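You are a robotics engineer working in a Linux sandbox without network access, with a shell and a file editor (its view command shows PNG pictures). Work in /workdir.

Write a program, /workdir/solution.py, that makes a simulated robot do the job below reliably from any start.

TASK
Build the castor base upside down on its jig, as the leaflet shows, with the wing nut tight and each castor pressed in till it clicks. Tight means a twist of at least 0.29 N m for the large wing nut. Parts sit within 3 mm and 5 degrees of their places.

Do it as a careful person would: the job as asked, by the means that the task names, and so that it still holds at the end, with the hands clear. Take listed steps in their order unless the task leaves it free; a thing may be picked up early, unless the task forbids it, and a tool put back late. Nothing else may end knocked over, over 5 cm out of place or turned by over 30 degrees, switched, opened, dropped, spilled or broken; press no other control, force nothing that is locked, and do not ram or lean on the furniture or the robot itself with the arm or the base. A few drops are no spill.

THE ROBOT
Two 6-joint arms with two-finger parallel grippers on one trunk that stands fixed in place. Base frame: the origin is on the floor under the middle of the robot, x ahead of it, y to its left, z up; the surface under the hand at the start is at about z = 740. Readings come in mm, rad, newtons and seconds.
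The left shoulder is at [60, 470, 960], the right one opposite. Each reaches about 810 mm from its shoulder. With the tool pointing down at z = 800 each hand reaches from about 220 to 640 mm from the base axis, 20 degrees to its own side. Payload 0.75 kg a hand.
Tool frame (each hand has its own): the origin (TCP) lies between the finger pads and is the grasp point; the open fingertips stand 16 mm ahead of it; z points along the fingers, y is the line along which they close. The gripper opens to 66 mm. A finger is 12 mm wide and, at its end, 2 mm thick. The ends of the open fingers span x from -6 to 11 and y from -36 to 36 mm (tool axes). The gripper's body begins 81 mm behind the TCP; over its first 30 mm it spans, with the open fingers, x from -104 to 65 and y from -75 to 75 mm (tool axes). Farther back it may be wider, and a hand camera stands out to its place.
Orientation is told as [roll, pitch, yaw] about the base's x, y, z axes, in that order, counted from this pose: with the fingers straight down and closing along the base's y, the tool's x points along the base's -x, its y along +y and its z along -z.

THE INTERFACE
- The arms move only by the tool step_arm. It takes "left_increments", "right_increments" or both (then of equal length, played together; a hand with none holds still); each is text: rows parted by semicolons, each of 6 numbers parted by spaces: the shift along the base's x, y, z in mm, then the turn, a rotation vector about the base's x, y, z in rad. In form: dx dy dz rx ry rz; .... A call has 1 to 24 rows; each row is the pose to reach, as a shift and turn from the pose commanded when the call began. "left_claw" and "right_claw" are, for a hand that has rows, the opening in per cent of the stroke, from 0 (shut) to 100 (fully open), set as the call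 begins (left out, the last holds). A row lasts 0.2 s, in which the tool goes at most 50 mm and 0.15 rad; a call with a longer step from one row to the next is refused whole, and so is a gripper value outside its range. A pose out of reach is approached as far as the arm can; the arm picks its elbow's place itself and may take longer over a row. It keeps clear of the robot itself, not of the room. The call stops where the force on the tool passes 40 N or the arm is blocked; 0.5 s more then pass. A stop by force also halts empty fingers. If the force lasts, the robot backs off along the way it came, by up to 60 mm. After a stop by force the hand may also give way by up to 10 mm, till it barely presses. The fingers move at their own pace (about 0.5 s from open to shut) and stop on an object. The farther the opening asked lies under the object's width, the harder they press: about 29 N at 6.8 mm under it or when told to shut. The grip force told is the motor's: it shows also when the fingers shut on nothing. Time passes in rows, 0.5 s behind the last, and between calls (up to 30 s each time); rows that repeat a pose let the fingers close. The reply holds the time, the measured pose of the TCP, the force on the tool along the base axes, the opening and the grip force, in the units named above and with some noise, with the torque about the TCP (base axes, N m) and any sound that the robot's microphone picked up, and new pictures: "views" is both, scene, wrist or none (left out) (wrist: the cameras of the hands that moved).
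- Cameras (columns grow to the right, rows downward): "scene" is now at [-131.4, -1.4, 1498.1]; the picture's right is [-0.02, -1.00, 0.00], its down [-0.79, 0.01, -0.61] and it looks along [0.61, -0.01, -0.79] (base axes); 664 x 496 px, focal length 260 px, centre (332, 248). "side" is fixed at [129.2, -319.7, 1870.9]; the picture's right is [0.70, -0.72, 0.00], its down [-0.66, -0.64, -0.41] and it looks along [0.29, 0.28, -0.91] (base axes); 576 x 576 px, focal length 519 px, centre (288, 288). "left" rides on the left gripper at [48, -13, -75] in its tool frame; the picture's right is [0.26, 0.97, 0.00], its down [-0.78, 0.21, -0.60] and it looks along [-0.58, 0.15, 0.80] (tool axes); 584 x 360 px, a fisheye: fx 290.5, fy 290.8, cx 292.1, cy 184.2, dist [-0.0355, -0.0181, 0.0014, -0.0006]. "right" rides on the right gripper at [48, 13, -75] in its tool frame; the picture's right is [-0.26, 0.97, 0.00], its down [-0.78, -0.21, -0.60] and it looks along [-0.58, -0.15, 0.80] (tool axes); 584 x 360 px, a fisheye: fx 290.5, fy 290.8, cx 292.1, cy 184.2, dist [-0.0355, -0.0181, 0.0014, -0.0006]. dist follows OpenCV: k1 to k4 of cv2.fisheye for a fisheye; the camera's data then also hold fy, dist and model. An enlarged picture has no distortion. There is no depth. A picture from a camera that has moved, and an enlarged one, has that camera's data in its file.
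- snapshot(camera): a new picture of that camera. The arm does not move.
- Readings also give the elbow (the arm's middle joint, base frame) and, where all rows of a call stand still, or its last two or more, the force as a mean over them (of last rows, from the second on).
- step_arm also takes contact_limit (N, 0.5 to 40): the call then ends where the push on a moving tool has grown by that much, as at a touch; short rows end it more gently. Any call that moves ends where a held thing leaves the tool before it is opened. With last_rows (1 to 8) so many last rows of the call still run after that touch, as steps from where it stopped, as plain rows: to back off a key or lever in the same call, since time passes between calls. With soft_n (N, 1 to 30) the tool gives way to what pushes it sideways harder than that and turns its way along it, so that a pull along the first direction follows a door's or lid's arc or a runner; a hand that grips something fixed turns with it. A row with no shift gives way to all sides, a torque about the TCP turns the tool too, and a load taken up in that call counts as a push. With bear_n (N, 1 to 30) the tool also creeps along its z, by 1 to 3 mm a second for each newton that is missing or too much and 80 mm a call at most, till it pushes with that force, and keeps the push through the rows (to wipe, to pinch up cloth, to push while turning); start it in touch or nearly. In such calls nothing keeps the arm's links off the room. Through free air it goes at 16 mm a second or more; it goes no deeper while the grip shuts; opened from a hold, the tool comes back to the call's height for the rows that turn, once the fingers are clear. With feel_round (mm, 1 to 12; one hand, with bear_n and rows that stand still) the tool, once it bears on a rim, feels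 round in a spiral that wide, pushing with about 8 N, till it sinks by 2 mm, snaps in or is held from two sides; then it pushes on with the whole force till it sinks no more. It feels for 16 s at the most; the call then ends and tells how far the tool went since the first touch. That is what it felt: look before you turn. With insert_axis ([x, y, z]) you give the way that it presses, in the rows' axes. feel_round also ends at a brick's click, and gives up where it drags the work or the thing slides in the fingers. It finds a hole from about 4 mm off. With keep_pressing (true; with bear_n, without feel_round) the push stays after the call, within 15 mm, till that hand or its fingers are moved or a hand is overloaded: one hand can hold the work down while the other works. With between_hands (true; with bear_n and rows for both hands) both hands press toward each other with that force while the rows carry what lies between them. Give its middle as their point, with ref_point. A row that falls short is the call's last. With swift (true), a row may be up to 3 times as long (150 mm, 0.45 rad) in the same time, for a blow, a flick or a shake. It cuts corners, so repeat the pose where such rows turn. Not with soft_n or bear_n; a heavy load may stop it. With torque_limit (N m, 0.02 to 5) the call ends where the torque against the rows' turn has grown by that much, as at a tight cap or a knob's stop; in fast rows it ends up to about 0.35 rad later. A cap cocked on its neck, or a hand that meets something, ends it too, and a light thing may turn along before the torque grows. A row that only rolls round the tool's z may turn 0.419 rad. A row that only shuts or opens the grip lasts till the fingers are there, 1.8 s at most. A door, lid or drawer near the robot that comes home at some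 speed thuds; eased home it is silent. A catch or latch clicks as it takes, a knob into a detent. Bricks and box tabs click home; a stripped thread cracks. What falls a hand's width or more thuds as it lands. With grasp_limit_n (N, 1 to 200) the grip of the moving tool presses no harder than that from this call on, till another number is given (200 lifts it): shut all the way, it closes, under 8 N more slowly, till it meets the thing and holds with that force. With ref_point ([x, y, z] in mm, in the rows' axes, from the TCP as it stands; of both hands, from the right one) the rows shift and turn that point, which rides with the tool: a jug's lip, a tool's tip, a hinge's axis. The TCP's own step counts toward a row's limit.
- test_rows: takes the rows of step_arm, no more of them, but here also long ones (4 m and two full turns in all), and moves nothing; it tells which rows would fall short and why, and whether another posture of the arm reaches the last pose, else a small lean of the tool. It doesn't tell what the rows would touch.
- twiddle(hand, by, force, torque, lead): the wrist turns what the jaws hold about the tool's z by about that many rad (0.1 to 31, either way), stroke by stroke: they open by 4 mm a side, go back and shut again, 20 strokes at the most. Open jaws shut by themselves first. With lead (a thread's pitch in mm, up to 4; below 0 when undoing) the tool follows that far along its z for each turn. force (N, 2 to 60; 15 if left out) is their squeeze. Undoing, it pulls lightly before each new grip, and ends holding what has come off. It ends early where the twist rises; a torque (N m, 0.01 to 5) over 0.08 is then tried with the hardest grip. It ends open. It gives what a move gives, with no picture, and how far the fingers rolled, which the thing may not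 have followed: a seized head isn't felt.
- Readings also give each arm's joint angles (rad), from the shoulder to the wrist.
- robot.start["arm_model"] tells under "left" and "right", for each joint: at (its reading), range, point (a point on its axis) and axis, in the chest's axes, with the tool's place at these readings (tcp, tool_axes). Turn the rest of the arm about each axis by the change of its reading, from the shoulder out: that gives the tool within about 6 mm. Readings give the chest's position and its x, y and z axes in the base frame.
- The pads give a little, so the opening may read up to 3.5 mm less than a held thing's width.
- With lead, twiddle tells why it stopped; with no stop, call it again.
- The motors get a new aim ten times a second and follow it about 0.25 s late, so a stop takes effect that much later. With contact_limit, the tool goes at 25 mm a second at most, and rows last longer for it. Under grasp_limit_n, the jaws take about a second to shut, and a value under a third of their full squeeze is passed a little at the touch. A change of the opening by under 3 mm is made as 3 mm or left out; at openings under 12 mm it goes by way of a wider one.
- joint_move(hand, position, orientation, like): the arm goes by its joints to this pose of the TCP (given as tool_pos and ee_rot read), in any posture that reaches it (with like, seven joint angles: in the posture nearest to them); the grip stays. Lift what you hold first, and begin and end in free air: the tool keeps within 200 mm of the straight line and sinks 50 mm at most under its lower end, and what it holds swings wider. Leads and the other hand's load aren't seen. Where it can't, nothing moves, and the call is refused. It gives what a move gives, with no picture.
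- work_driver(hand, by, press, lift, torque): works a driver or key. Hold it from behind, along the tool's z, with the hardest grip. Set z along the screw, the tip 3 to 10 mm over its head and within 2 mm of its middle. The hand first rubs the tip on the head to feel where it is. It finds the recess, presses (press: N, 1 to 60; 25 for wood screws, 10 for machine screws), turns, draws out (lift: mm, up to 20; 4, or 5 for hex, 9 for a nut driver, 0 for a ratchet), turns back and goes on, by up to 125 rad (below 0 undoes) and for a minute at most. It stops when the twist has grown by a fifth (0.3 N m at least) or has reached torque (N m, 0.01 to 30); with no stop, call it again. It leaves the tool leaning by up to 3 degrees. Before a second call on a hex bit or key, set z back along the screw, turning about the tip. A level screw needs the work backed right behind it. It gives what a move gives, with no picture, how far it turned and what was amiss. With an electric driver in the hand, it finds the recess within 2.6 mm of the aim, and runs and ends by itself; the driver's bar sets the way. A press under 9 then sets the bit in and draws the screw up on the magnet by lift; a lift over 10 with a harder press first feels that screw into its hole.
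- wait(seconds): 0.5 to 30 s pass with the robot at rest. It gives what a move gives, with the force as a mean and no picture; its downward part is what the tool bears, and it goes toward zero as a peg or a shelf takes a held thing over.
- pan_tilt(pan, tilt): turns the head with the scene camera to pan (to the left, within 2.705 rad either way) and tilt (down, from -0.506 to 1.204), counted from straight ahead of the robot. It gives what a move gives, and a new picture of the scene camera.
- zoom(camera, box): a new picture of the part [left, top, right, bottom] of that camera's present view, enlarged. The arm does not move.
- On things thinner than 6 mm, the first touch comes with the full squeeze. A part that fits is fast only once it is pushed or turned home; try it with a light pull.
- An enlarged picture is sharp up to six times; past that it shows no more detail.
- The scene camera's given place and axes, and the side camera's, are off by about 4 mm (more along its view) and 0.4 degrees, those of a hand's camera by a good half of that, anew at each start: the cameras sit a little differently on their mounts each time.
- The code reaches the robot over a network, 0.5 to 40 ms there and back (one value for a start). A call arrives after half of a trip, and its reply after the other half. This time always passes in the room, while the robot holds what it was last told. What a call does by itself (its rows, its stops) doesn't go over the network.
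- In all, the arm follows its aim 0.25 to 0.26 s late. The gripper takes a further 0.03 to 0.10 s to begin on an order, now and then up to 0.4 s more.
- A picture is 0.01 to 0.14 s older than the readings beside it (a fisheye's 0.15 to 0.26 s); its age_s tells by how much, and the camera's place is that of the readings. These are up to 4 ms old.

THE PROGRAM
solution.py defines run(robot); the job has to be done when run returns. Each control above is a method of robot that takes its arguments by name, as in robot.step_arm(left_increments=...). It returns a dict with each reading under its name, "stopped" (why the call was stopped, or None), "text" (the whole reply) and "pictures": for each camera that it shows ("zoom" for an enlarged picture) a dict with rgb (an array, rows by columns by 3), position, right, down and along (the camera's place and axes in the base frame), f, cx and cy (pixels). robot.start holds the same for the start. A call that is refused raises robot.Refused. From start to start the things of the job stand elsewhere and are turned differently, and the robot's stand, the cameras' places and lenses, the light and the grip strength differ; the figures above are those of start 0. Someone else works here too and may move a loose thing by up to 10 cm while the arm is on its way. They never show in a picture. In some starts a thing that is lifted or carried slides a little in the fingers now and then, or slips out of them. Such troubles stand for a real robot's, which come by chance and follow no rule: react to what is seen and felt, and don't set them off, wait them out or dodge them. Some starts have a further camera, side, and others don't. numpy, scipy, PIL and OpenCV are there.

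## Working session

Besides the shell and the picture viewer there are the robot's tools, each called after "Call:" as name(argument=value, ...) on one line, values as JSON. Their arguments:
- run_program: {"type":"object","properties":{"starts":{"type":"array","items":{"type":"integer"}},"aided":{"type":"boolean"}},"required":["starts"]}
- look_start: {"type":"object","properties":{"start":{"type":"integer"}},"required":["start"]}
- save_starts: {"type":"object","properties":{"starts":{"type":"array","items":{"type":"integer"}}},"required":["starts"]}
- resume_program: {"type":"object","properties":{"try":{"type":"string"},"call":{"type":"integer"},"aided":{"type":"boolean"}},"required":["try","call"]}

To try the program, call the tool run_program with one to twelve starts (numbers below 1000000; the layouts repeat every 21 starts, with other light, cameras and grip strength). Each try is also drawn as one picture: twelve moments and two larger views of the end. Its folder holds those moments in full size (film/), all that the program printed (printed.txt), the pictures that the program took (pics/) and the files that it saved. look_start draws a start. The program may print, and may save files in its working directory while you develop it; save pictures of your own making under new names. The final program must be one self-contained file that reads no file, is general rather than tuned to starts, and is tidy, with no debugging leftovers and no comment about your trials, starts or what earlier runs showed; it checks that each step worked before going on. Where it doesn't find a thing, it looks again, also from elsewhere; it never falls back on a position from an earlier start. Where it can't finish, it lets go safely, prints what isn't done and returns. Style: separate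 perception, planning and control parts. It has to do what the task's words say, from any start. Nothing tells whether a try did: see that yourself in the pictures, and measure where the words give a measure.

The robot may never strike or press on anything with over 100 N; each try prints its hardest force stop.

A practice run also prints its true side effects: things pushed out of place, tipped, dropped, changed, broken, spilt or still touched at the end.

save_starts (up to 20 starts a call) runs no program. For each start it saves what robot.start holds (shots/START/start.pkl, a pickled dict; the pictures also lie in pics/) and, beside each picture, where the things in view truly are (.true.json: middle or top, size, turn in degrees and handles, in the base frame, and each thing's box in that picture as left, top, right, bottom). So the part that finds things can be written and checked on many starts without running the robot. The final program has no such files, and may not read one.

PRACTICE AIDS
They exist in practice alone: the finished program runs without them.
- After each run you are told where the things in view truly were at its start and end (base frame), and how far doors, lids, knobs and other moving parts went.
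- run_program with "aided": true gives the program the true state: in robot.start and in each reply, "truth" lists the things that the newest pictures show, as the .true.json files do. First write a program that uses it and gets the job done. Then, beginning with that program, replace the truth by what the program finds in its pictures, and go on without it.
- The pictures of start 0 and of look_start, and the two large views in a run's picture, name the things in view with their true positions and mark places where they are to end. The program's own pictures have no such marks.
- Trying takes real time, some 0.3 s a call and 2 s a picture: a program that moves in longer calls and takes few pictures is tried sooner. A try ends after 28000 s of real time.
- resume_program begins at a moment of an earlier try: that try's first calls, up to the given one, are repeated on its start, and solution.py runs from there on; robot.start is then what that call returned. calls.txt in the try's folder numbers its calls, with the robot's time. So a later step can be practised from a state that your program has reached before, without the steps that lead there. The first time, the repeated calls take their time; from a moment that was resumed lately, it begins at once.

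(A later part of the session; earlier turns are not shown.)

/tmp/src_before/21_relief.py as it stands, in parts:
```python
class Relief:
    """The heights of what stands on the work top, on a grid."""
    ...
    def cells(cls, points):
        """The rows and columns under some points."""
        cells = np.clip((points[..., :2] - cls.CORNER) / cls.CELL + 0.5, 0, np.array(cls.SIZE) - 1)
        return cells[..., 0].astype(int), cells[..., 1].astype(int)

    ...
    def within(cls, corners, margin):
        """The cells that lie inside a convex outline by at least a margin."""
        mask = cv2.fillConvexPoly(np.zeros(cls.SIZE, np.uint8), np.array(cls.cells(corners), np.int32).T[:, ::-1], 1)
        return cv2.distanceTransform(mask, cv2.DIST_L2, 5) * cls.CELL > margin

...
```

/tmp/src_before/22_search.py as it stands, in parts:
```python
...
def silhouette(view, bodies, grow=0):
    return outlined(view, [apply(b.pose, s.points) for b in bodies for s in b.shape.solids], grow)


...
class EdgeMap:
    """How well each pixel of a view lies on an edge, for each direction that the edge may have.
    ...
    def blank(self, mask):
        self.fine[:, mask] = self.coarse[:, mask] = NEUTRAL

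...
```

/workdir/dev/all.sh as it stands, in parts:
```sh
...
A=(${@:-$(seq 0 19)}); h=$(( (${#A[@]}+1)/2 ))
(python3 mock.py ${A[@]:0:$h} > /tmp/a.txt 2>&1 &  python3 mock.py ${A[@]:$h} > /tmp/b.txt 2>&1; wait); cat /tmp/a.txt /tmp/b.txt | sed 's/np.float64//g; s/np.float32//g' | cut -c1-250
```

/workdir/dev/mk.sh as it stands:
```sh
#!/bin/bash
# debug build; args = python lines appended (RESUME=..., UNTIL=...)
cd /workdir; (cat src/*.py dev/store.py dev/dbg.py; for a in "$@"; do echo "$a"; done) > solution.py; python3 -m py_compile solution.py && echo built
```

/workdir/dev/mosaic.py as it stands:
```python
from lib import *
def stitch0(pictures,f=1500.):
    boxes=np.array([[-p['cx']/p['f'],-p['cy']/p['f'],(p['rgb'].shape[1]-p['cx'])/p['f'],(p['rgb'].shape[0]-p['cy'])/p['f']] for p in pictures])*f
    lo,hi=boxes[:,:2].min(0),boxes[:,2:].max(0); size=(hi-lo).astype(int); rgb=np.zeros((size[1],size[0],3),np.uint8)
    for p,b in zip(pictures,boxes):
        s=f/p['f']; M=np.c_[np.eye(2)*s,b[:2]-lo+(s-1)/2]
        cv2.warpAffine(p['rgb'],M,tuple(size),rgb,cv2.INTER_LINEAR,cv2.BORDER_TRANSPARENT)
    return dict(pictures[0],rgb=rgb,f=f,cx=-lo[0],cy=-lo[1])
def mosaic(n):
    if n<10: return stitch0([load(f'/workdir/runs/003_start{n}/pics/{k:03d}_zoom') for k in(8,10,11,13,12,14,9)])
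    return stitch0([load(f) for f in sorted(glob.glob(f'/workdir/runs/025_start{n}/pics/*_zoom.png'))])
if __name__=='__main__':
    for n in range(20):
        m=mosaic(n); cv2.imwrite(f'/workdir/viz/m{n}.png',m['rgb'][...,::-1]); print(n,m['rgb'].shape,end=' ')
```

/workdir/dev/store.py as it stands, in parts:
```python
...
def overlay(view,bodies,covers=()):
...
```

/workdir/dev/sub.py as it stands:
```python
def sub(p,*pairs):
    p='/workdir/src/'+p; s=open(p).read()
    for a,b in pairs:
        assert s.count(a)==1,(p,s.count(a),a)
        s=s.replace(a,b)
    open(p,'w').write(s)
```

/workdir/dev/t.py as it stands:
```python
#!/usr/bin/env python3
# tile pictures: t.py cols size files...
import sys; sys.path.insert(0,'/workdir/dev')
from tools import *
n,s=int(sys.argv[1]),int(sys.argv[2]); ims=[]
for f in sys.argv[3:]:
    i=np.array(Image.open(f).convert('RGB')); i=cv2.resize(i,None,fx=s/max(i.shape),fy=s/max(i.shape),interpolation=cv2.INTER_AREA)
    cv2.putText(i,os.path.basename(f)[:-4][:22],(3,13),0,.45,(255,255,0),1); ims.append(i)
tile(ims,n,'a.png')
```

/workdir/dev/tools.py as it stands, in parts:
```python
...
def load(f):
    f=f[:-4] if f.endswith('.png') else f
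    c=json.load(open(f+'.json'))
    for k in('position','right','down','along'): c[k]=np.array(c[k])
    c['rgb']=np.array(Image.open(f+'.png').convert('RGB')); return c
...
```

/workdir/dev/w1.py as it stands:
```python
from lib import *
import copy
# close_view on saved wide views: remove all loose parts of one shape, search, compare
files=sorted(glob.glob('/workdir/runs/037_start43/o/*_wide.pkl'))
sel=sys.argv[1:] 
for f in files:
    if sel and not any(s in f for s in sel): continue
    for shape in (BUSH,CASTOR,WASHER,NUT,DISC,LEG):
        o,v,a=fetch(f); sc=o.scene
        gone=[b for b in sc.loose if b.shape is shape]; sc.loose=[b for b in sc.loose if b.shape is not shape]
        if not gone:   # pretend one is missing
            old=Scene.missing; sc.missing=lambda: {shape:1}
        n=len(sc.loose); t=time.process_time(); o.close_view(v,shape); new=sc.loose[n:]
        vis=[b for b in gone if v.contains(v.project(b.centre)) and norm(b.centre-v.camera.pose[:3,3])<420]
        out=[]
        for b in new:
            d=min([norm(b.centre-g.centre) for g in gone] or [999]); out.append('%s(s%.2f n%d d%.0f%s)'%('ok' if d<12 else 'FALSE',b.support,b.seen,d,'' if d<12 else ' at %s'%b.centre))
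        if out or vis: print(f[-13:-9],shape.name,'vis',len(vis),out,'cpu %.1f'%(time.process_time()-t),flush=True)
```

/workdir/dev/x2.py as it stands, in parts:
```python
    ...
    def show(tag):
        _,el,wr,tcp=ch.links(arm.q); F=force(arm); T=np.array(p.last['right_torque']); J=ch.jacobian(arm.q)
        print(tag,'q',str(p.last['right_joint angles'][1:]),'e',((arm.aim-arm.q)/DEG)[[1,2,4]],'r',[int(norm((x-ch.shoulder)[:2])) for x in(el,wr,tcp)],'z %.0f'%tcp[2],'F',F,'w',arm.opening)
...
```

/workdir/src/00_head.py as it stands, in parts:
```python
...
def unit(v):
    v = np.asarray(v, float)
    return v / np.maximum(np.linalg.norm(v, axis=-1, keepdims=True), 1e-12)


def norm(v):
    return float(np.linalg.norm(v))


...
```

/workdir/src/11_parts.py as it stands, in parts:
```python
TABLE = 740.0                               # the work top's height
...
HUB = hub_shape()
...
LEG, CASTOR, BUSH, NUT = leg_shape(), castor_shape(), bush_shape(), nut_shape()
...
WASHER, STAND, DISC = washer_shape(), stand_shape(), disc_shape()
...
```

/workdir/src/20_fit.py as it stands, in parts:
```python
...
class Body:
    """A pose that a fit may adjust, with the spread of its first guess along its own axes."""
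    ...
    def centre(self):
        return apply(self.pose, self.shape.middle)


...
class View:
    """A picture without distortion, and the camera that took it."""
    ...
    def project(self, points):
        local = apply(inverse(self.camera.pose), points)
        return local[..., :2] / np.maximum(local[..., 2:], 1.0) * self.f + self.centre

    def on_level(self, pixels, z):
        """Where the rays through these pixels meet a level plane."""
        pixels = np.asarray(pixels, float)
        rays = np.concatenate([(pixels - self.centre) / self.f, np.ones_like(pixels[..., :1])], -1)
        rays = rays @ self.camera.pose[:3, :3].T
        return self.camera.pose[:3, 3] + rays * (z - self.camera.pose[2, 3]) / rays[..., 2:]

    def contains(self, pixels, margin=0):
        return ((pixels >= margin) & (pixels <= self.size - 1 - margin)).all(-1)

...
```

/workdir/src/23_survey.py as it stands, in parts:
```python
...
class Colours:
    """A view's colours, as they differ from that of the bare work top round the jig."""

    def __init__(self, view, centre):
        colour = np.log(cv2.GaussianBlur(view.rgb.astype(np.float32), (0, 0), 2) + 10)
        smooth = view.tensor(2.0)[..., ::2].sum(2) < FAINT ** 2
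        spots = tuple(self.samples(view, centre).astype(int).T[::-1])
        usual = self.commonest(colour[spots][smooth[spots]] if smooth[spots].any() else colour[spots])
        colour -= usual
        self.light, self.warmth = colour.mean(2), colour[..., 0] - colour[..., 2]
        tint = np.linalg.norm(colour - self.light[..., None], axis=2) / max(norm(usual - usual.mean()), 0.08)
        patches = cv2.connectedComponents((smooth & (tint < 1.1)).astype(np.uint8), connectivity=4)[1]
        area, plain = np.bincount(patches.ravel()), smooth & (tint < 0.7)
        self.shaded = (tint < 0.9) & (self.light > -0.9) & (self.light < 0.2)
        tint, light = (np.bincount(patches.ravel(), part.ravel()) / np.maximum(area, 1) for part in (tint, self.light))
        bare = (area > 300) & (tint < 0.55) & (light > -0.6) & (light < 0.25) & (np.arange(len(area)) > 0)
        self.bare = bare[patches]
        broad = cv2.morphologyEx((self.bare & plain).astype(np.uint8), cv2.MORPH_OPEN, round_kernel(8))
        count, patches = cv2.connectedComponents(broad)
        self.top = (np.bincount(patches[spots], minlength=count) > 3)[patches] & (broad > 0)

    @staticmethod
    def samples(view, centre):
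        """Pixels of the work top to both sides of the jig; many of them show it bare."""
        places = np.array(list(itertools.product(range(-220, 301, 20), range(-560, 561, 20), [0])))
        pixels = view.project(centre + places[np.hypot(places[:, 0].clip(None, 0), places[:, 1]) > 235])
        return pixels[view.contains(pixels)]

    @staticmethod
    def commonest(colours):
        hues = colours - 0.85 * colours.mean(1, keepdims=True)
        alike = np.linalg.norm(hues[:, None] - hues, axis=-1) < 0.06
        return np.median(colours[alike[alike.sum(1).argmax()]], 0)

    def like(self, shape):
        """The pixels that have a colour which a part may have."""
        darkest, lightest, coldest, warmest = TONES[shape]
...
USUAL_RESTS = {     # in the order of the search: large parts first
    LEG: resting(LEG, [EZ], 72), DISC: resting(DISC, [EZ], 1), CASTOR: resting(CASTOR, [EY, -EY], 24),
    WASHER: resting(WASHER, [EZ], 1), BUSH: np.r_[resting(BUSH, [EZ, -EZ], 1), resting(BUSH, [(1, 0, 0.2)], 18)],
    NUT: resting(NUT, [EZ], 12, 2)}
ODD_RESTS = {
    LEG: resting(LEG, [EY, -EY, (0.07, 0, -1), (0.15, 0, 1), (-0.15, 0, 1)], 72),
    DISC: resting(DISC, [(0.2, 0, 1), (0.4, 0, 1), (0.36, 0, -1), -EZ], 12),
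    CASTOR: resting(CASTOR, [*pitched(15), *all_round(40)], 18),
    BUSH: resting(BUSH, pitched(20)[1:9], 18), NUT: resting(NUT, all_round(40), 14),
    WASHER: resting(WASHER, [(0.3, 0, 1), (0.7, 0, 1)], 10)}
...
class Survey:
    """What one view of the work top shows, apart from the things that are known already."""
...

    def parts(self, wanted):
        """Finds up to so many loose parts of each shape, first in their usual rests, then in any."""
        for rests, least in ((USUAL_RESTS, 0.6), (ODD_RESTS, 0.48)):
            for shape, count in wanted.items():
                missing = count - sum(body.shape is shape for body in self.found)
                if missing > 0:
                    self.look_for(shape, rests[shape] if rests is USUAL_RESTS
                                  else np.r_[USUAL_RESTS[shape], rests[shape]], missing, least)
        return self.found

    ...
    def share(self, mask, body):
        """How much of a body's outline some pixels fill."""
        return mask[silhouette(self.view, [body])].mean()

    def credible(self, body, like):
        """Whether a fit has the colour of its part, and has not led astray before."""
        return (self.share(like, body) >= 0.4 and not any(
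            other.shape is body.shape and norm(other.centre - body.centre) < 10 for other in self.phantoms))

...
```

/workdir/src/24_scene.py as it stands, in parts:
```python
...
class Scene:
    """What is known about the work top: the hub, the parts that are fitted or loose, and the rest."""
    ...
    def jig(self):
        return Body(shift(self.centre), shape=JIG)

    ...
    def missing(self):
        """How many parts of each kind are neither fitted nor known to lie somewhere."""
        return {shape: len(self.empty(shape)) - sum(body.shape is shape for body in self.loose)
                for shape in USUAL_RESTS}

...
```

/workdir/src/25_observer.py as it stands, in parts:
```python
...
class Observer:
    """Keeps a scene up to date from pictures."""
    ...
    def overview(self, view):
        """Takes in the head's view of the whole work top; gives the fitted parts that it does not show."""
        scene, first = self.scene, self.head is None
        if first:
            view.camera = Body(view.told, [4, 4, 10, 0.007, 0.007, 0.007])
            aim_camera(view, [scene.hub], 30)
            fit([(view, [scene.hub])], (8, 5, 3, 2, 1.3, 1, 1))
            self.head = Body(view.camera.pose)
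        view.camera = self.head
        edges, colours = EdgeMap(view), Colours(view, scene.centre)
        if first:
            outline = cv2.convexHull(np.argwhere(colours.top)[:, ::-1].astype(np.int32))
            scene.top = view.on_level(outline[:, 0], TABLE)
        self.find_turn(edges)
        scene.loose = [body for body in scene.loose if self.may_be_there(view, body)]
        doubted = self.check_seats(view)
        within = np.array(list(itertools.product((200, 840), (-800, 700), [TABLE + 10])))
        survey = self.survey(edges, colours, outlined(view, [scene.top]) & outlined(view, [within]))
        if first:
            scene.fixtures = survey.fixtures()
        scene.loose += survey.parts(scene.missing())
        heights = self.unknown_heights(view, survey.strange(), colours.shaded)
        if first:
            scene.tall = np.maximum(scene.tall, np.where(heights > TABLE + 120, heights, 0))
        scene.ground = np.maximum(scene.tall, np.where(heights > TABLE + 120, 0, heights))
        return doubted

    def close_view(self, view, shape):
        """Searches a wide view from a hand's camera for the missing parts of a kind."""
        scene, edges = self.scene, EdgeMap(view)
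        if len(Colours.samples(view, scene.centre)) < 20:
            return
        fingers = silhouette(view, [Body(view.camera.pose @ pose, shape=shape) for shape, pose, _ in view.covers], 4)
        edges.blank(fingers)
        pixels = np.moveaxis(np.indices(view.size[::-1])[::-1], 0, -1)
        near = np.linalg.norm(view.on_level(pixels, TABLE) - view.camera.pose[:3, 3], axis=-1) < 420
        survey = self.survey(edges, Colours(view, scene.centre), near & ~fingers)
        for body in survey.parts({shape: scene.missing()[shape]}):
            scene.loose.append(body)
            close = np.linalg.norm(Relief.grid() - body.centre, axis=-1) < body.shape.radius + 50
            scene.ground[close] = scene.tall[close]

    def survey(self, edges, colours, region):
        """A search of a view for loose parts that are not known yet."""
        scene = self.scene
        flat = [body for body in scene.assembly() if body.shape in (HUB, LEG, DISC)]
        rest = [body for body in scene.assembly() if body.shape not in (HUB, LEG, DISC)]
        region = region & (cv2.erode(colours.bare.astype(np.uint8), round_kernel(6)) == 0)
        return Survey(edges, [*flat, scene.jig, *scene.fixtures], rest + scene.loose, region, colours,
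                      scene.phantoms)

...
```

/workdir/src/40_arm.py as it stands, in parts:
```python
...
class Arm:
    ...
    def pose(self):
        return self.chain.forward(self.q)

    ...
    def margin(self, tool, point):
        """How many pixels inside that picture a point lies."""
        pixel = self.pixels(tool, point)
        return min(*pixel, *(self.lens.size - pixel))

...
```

View /workdir/viz/a.png

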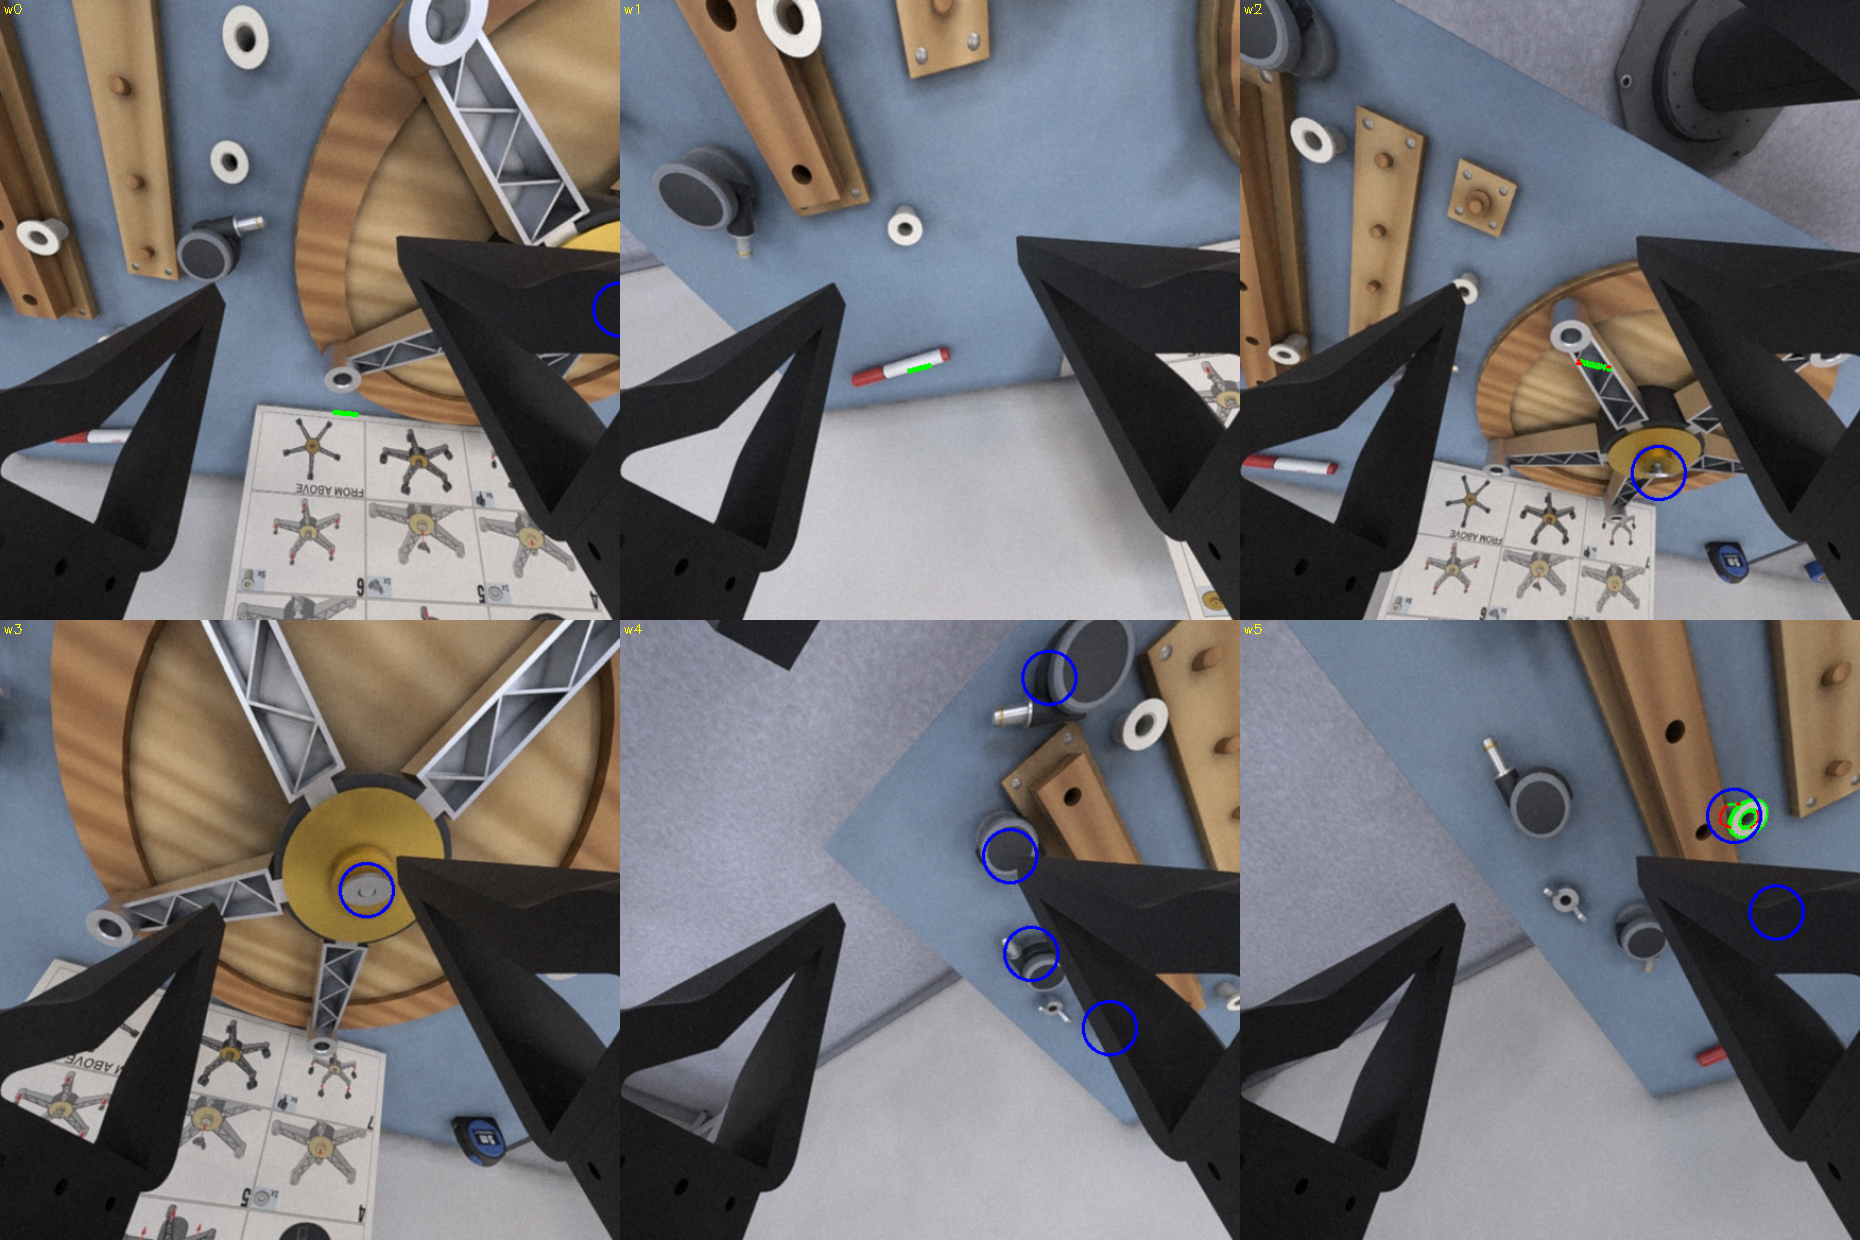

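```bash
cd /workdir/dev && cat sub.py; python3 - <<'EOF'
from sub import sub
sub('../src/23_survey.py',
('''    """A view's colours, as they differ from that of the bare work top round the jig."""

    def __init__(self, view, centre):
''','''    """A view's colours, as they differ from that of the bare work top, which many of some pixels show."""

    def __init__(self, view, samples):
'''),
("spots = tuple(self.samples(view, centre).astype(int).T[::-1])","spots = tuple(samples.astype(int).T[::-1])"),
('''    @staticmethod
    def samples(view, centre):
        """Pixels of the work top to both sides of the jig; many of them show it bare."""
        places = np.array(list(itertools.product(range(-220, 301, 20), range(-560, 561, 20), [0])))
        pixels = view.project(centre + places[np.hypot(places[:, 0].clip(None, 0), places[:, 1]) > 235])
        return pixels[view.contains(pixels)]

''',''),
('''    def parts(self, wanted):
        """Finds up to so many loose parts of each shape, first in their usual rests, then in any."""
        for rests, least in ((USUAL_RESTS, 0.6), (ODD_RESTS, 0.48)):
''','''    def parts(self, wanted, weakest):
        """Finds up to so many loose parts of each shape, first in their usual rests, then in any.

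        weakest is the least support that a fit in any rest has to have.
        """
        for rests, least in ((USUAL_RESTS, 0.6), (ODD_RESTS, weakest)):
'''),
('''        """Whether a fit has the colour of its part, and has not led astray before."""
        return (self.share(like, body) >= 0.4 and not any(
''','''        """Whether a fit shows enough, has the colour of its part and has not led astray before."""
        edge_on = body.shape is WASHER and abs(body.pose[:3, 2] @ unit(self.eye - body.centre)) < 0.4
        return (body.seen > 30 and not edge_on and self.share(like, body) >= 0.4 and not any(
'''))
sub('../src/25_observer.py',
("edges, colours = EdgeMap(view), Colours(view, scene.centre)","edges, colours = EdgeMap(view), Colours(view, self.samples(view))"),
("survey.parts(scene.missing())","survey.parts(scene.missing(), 0.48)"),
('''        scene, edges = self.scene, EdgeMap(view)
        if len(Colours.samples(view, scene.centre)) < 20:
            return
        fingers = silhouette(view, [Body(view.camera.pose @ pose, shape=shape) for shape, pose, _ in view.covers], 4)
        edges.blank(fingers)
        pixels = np.moveaxis(np.indices(view.size[::-1])[::-1], 0, -1)
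        near = np.linalg.norm(view.on_level(pixels, TABLE) - view.camera.pose[:3, 3], axis=-1) < 420
        survey = self.survey(edges, Colours(view, scene.centre), near & ~fingers)
        for body in survey.parts({shape: scene.missing()[shape]}):
''','''        scene, edges, samples = self.scene, EdgeMap(view), self.samples(view)
        fingers = silhouette(view, [Body(view.camera.pose @ pose, shape=form) for form, pose, _ in view.covers], 4)
        samples = samples[~fingers[tuple(samples.astype(int).T[::-1])]]
        if len(samples) < 12:
            return
        edges.blank(fingers)
        places = view.on_level(np.moveaxis(np.indices(view.size[::-1])[::-1], 0, -1), TABLE + 10)
        near = np.linalg.norm(places - view.camera.pose[:3, 3], axis=-1) < 420
        near &= Relief.within(scene.top, -30)[Relief.cells(places)]
        survey = self.survey(edges, Colours(view, samples), near & ~fingers)
        for body in survey.parts({shape: scene.missing()[shape]}, 0.58):
'''),
('''    def survey(self, edges, colours, region):
''','''    def samples(self, view):
        """Pixels of the work top to both sides of the jig; many of them show it bare."""
        scene = self.scene
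        places = np.array(list(itertools.product(range(-220, 301, 20), range(-560, 561, 20), [0])))
        places = scene.centre + places[np.hypot(places[:, 0].clip(None, 0), places[:, 1]) > 235]
        if scene.top is not None:
            places = places[Relief.within(scene.top, 0)[Relief.cells(places)]]
        pixels = view.project(places)
        return pixels[view.contains(pixels)]

    def survey(self, edges, colours, region):
'''))
EOF
cat ../src/21_relief.py; cat reg.py; (OMP_NUM_THREADS=1 python3 w1.py 048 049 0500 0504 > /tmp/a.txt 2>&1 & OMP_NUM_THREADS=1 python3 w1.py 0508 051 052 053 > /tmp/b.txt 2>&1; wait; cat /tmp/a.txt /tmp/b.txt | cut -c1-220)
```

```text
def sub(p,*pairs):
    p='/workdir/src/'+p; s=open(p).read()
    for a,b in pairs:
        assert s.count(a)==1,(p,s.count(a),a)
        s=s.replace(a,b)
    open(p,'w').write(s)


class Relief:
    """The heights of what stands on the work top, on a grid."""

    CELL, CORNER, SIZE = 2.0, np.array([60.0, -900.0]), (480, 900)

    def __init__(self, bodies=(), ground=None):
        self.height = np.full(self.SIZE, TABLE, np.float32) if ground is None else ground.copy()
        for body in bodies:
            for solid in body.shape.solids:
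                self.add(solid, body.pose)

    @classmethod
    def cells(cls, points):
        """The rows and columns under some points."""
        cells = np.clip((points[..., :2] - cls.CORNER) / cls.CELL + 0.5, 0, np.array(cls.SIZE) - 1)
        return cells[..., 0].astype(int), cells[..., 1].astype(int)

    @classmethod
    def grid(cls):
        """The middle of each cell, on the work top."""
        places = np.moveaxis(np.indices(cls.SIZE), 0, -1) * cls.CELL + cls.CORNER
        return np.dstack([places, np.full(cls.SIZE, TABLE)])

    @classmethod
    def within(cls, corners, margin):
        """The cells that lie inside a convex outline by at least a margin."""
        mask = cv2.fillConvexPoly(np.zeros(cls.SIZE, np.uint8), np.array(cls.cells(corners), np.int32).T[:, ::-1], 1)
        return cv2.distanceTransform(mask, cv2.DIST_L2, 5) * cls.CELL > margin

    def add(self, solid, pose):
        rows, columns = self.cells(apply(pose, solid.points))
        box = np.s_[rows.min():rows.max() + 1, columns.min():columns.max() + 1]
        places = np.moveaxis(np.mgrid[box], 0, -1) * self.CELL + self.CORNER
        normals = solid.planes[:, :3] @ pose[:3, :3].T
        room = normals @ pose[:3, 3] - solid.planes[:, 3] - places @ normals[:, :2].T
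        upward = normals[:, 2] >= 0
        top = (room[..., upward] / np.maximum(normals[upward, 2], 1e-6)).min(-1)
        bottom = (room[..., ~upward] / np.minimum(normals[~upward, 2], -1e-6)).max(-1)
        np.maximum(self.height[box], np.where(top >= bottom, top, 0), out=self.height[box])

    def widened(self, margin):
        """The heights with everything wider by a margin, or narrower by a negative one."""
        size = 2 * round(abs(margin) / self.CELL) + 1
        offsets = np.indices((size, size)) - size // 2
        disk = (np.hypot(*offsets) <= size // 2 + 0.3).astype(np.uint8)
        return (cv2.dilate if margin > 0 else cv2.erode)(self.height, disk)
import sys; sys.path.insert(0,'/workdir/dev')
from mosaic import *
from truth import truth
NAMES={'stool leg':LEG,'castor bush':BUSH,'clamp disc':DISC,'clamp washer':WASHER,'stool castor':CASTOR}
def check(tag,n,sc,t0):
    out=[]; left=list(sc.loose)
    for t in truth(n%21):
        s=NAMES.get(t['name'])
        if s:
            m=np.array(t['centre']); bs=[b for b in left if b.shape is s]
            b=min(bs,key=lambda b:norm(b.centre-m)) if bs else None
            d=norm(b.centre-m) if b else 999
            if d>(17 if s is CASTOR else 9): out.append((s.name,m.round().tolist(),round(d)))
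    t=sc.top-sc.centre
    print(tag,'%.0fs'%(time.time()-t0),'top',t[:,0].min().round(),t[:,0].max().round(),t[:,1].min().round(),t[:,1].max().round(),'area %.2f'%(cv2.contourArea(np.float32(np.c_[t[:,0].clip(None,340),t[:,1]]))/595/1200),'fix',len(sc.fixtures),'miss',{s.name:c for s,c in sc.missing().items() if c},out,'weak',[(b.shape.name,round(b.support,2)) for b in sc.loose if b.support<.6],flush=True)
for a in sys.argv[1:]:
    t0=time.time()
    if a.isdigit():
        n=int(a); v=View(mosaic(n)); sc=Scene(Body(pickle.load(open(f'/workdir/dev/scene{n}.pkl','rb'))['hub'],shape=HUB)); Observer(sc).overview(v)
    else:
        n=int(a.split('start')[1]); o,v,_=fetch(sorted(glob.glob(a+'/o/*overview*'))[0]); sc=o.scene; sc.phantoms=[]; o.overview(v)
    check(a,n,sc,t0)
0486 bush vis 1 ['ok(s0.72 n174 d4)', 'FALSE(s0.58 n136 d210 at [ 578.403 -185.842  811.368])'] cpu 2.5
0486 castor vis 1 ['ok(s0.67 n371 d4)'] cpu 3.4
0486 washer vis 1 ['ok(s0.71 n98 d8)'] cpu 0.4
0488 washer vis 1 [] cpu 1.1
0492 washer vis 1 [] cpu 0.7
0496 bush vis 4 ['ok(s0.78 n147 d2)', 'ok(s0.74 n179 d1)', 'ok(s0.74 n145 d3)'] cpu 2.1
0496 castor vis 1 ['ok(s0.64 n380 d3)'] cpu 3.6
0504 bush vis 4 ['ok(s0.72 n173 d1)', 'ok(s0.69 n135 d2)'] cpu 1.2
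0504 castor vis 1 ['FALSE(s0.63 n206 d20 at [ 263.793 -475.983  762.159])'] cpu 3.2
0504 washer vis 1 [] cpu 0.6
0508 bush vis 1 ['ok(s0.73 n180 d1)', 'FALSE(s0.63 n128 d192 at [ 601.014 -226.886  802.344])'] cpu 2.2
0512 bush vis 4 ['ok(s0.78 n162 d1)', 'ok(s0.78 n181 d2)', 'ok(s0.74 n159 d3)', 'ok(s0.74 n147 d4)'] cpu 1.2
0512 castor vis 3 ['ok(s0.64 n420 d2)'] cpu 3.9
0512 wing nut vis 1 ['ok(s0.65 n179 d1)'] cpu 0.4
0516 bush vis 4 ['ok(s0.80 n152 d3)', 'ok(s0.76 n185 d4)', 'ok(s0.77 n183 d3)'] cpu 0.9
0516 castor vis 4 ['ok(s0.68 n357 d2)', 'ok(s0.65 n377 d3)'] cpu 4.3
0516 wing nut vis 1 [] cpu 1.9
0520 bush vis 2 ['ok(s0.78 n162 d1)', 'ok(s0.68 n99 d3)', 'FALSE(s0.59 n141 d172 at [ 821.278 -483.668  755.019])', 'FALSE(s0.59 n145 d183 at [ 826.753 -518.766  753.185])', 'FALSE(s0.59 n165 d219 at [ 626.582 -693.378  
0520 castor vis 1 ['ok(s0.66 n368 d1)'] cpu 2.8
0524 bush vis 2 ['FALSE(s0.71 n153 d15 at [ 542.146 -487.397  753.668])'] cpu 0.6
0524 castor vis 2 ['ok(s0.71 n298 d4)', 'FALSE(s0.66 n311 d30 at [ 577.9   -585.4    761.822])'] cpu 2.6
0524 wing nut vis 1 ['ok(s0.61 n222 d4)'] cpu 1.7
0528 bush vis 2 ['ok(s0.70 n170 d1)'] cpu 0.4
0528 castor vis 3 ['FALSE(s0.66 n254 d17 at [ 262.496 -479.157  760.373])', 'ok(s0.63 n380 d4)'] cpu 3.6
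0528 wing nut vis 1 [] cpu 1.5
0532 bush vis 1 ['ok(s0.72 n174 d2)'] cpu 0.6
0532 castor vis 1 ['ok(s0.72 n340 d1)'] cpu 2.0
0532 wing nut vis 1 ['ok(s0.65 n215 d2)'] cpu 0.4
```

```bash
cd /workdir/dev && python3 - <<'EOF'
from sub import sub
sub('21_relief.py',
('''        """The cells that lie inside a convex outline by at least a margin."""
        mask = cv2.fillConvexPoly(np.zeros(cls.SIZE, np.uint8), np.array(cls.cells(corners), np.int32).T[:, ::-1], 1)
        return cv2.distanceTransform(mask, cv2.DIST_L2, 5) * cls.CELL > margin
''','''        """The cells that lie inside a convex outline by at least a margin, which may be negative."""
        mask = cv2.fillConvexPoly(np.zeros(cls.SIZE, np.uint8), np.array(cls.cells(corners), np.int32).T[:, ::-1], 1)
        inside, outside = (cv2.distanceTransform(part, cv2.DIST_L2, 5) for part in (mask, 1 - mask))
        return (inside - outside) * cls.CELL > margin
'''))
sub('25_observer.py',("{shape: scene.missing()[shape]}, 0.58)","{shape: scene.missing()[shape]}, 0.6)"),("Relief.within(scene.top, -30)","Relief.within(scene.top, -20)"))
EOF
export OMP_NUM_THREADS=1; (python3 reg.py 0 1 2 3 4 5 6 7 8 9 > /tmp/a.txt 2>&1 & python3 reg.py 10 11 12 13 14 15 16 17 18 19 > /tmp/b.txt 2>&1; wait; cat /tmp/a.txt /tmp/b.txt | sed 's/np.float64//g' | cut -c1-220); cd ..; dev/mk.sh "Job.TROUBLES=10"
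```

```text
0 8s top -256.0 428.0 -601.0 598.0 area 0.98 fix 4 miss {} [] weak []
1 8s top -254.0 437.0 -600.0 598.0 area 0.99 fix 4 miss {} [] weak []
2 7s top -255.0 441.0 -601.0 599.0 area 0.99 fix 4 miss {} [('leg', [346.0, 357.0, 760.0], 9)] weak []
3 7s top -253.0 438.0 -600.0 598.0 area 0.99 fix 4 miss {} [] weak []
4 7s top -256.0 441.0 -602.0 599.0 area 1.00 fix 4 miss {} [] weak []
5 7s top -255.0 439.0 -601.0 598.0 area 0.99 fix 4 miss {} [('bush', [712.0, -389.0, 752.0], 11), ('castor', [629.0, -486.0, 761.0], 19)] weak []
6 7s top -254.0 433.0 -600.0 598.0 area 0.98 fix 4 miss {} [] weak []
7 7s top -256.0 441.0 -606.0 599.0 area 1.00 fix 4 miss {} [] weak []
8 7s top -254.0 434.0 -600.0 598.0 area 0.98 fix 4 miss {} [] weak []
9 7s top -255.0 441.0 -600.0 600.0 area 0.99 fix 4 miss {} [] weak []
10 8s top -254.0 400.0 -599.0 599.0 area 1.00 fix 3 miss {} [('bush', [653.0, -498.0, 752.0], 117)] weak []
11 9s top -257.0 431.0 -600.0 601.0 area 1.00 fix 3 miss {} [('bush', [663.0, -288.0, 752.0], 162)] weak []
12 8s top -254.0 428.0 -600.0 598.0 area 1.00 fix 3 miss {} [] weak [('castor', 0.54)]
13 6s top -258.0 382.0 -599.0 599.0 area 1.00 fix 3 miss {} [] weak []
14 8s top -254.0 416.0 -600.0 599.0 area 1.00 fix 3 miss {} [] weak [('castor', 0.52)]
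15 6s top -255.0 431.0 -599.0 600.0 area 1.00 fix 3 miss {} [] weak []
16 7s top -256.0 409.0 -600.0 599.0 area 1.00 fix 3 miss {} [] weak []
17 6s top -255.0 420.0 -600.0 599.0 area 1.00 fix 3 miss {} [] weak []
18 6s top -254.0 365.0 -599.0 598.0 area 1.00 fix 3 miss {} [] weak []
19 8s top -254.0 416.0 -599.0 600.0 area 1.00 fix 3 miss {} [] weak []
built
```

```bash
cd /workdir/dev && cat > w3.py <<'EOF'
import sys; sys.path.insert(0,'/workdir/dev')
from mosaic import *
import lib
for n,at in ((10,(653,-498,752)),(11,(663,-288,752))):
    old=Survey.credible
    def cred(s,b,like):
        r=old(s,b,like)
        if b.shape is BUSH: print('  ',b.centre.round(),round(b.support,2),b.seen,round(s.share(like,b),2),r)
        return r
    Survey.credible=cred
    v=View(mosaic(n)); sc=Scene(Body(pickle.load(open(f'/workdir/dev/scene{n}.pkl','rb'))['hub'],shape=HUB)); Observer(sc).overview(v)
    Survey.credible=old
    print(n,[(b.centre.round(),round(b.support,2),b.seen) for b in sc.loose if b.shape is BUSH])
    im=overlay(v,sc.loose); p=v.project(np.array(at,float)).astype(int)
    cv2.imwrite(f'/tmp/w{n}.png',cv2.resize(im[max(p[1]-150,0):p[1]+150,p[0]-200:p[0]+200,::-1],None,fx=2,fy=2))
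EOF
OMP_NUM_THREADS=1 python3 w3.py; cd ..; python3 dev/t.py 2 800 /tmp/w10.png /tmp/w11.png
```

```text
   [ 309. -287.  752.] 0.72 175 0.79 True
   [ 748. -431.  751.] 0.74 186 0.95 True
   [ 446. -586.  752.] 0.7 185 0.77 True
   [ 455. -305.  752.] 0.74 172 0.73 True
   [ 476. -316.  749.] 0.62 168 0.68 True
   [735.  18. 756.] 0.65 137 1.0 True
10 [(array([ 455., -305.,  752.]), 0.74, 172), (array([ 748., -431.,  751.]), 0.74, 186), (array([ 309., -287.,  752.]), 0.72, 175), (array([ 446., -586.,  752.]), 0.7, 185), (array([735.,  18., 756.]), 0.65, 137)]
   [ 350. -172.  763.] 0.71 175 0.83 True
   [ 514. -666.  752.] 0.73 187 0.87 True
   [ 502. -269.  763.] 0.71 182 0.92 True
   [ 493. -610.  751.] 0.69 166 0.7 True
   [ 524. -280.  761.] 0.62 171 0.63 True
   [ 366. -177.  763.] 0.63 177 0.67 True
   [734.  61. 756.] 0.65 135 1.0 True
11 [(array([ 350., -172.,  763.]), 0.71, 175), (array([ 514., -666.,  752.]), 0.73, 187), (array([ 502., -269.,  763.]), 0.71, 182), (array([ 493., -610.,  751.]), 0.69, 166), (array([734.,  61., 756.]), 0.65, 135)]
```

View /workdir/viz/a.png

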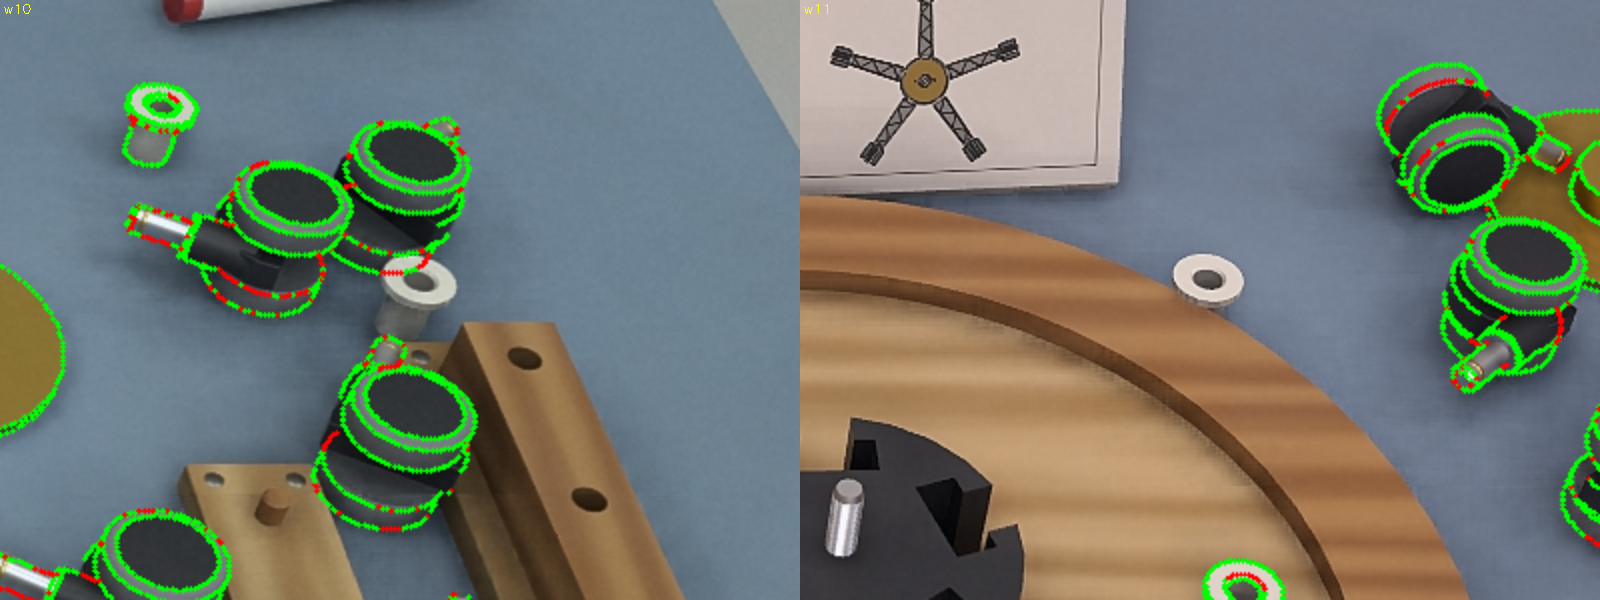

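```bash
cd /workdir/dev && cat mosaic.py; cat > w4.py <<'EOF'
import sys; sys.path.insert(0,'/workdir/dev')
from mosaic import *
for n in (9,10):
    v=View(mosaic(n)); sc=Scene(Body(pickle.load(open(f'/workdir/dev/scene{n}.pkl','rb'))['hub'],shape=HUB)); Observer(sc).overview(v)
    print([(b.shape.name,round(b.support,2),b.seen) for b in sc.fixtures],v.size)
    cv2.imwrite(f'/tmp/w{n}.png',overlay(v,sc.loose+sc.fixtures)[...,::-1])
EOF
OMP_NUM_THREADS=1 python3 w4.py; cd ..; python3 dev/t.py 1 1300 /tmp/w9.png /tmp/w10.png
```

```text
from lib import *
def stitch0(pictures,f=1500.):
    boxes=np.array([[-p['cx']/p['f'],-p['cy']/p['f'],(p['rgb'].shape[1]-p['cx'])/p['f'],(p['rgb'].shape[0]-p['cy'])/p['f']] for p in pictures])*f
    lo,hi=boxes[:,:2].min(0),boxes[:,2:].max(0); size=(hi-lo).astype(int); rgb=np.zeros((size[1],size[0],3),np.uint8)
    for p,b in zip(pictures,boxes):
        s=f/p['f']; M=np.c_[np.eye(2)*s,b[:2]-lo+(s-1)/2]
        cv2.warpAffine(p['rgb'],M,tuple(size),rgb,cv2.INTER_LINEAR,cv2.BORDER_TRANSPARENT)
    return dict(pictures[0],rgb=rgb,f=f,cx=-lo[0],cy=-lo[1])
def mosaic(n):
    if n<10: return stitch0([load(f'/workdir/runs/003_start{n}/pics/{k:03d}_zoom') for k in(8,10,11,13,12,14,9)])
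    return stitch0([load(f) for f in sorted(glob.glob(f'/workdir/runs/025_start{n}/pics/*_zoom.png'))])
if __name__=='__main__':
    for n in range(20):
        m=mosaic(n); cv2.imwrite(f'/workdir/viz/m{n}.png',m['rgb'][...,::-1]); print(n,m['rgb'].shape,end=' ')
[('rack', 0.78, 500), ('peg board', 0.72, 272), ('stand', 0.74, 156), ('leaflet', 0.73, 240)] [2165 1617]
[('rack', 0.76, 500), ('peg board', 0.78, 272), ('stand', 0.75, 156)] [2534  784]
```

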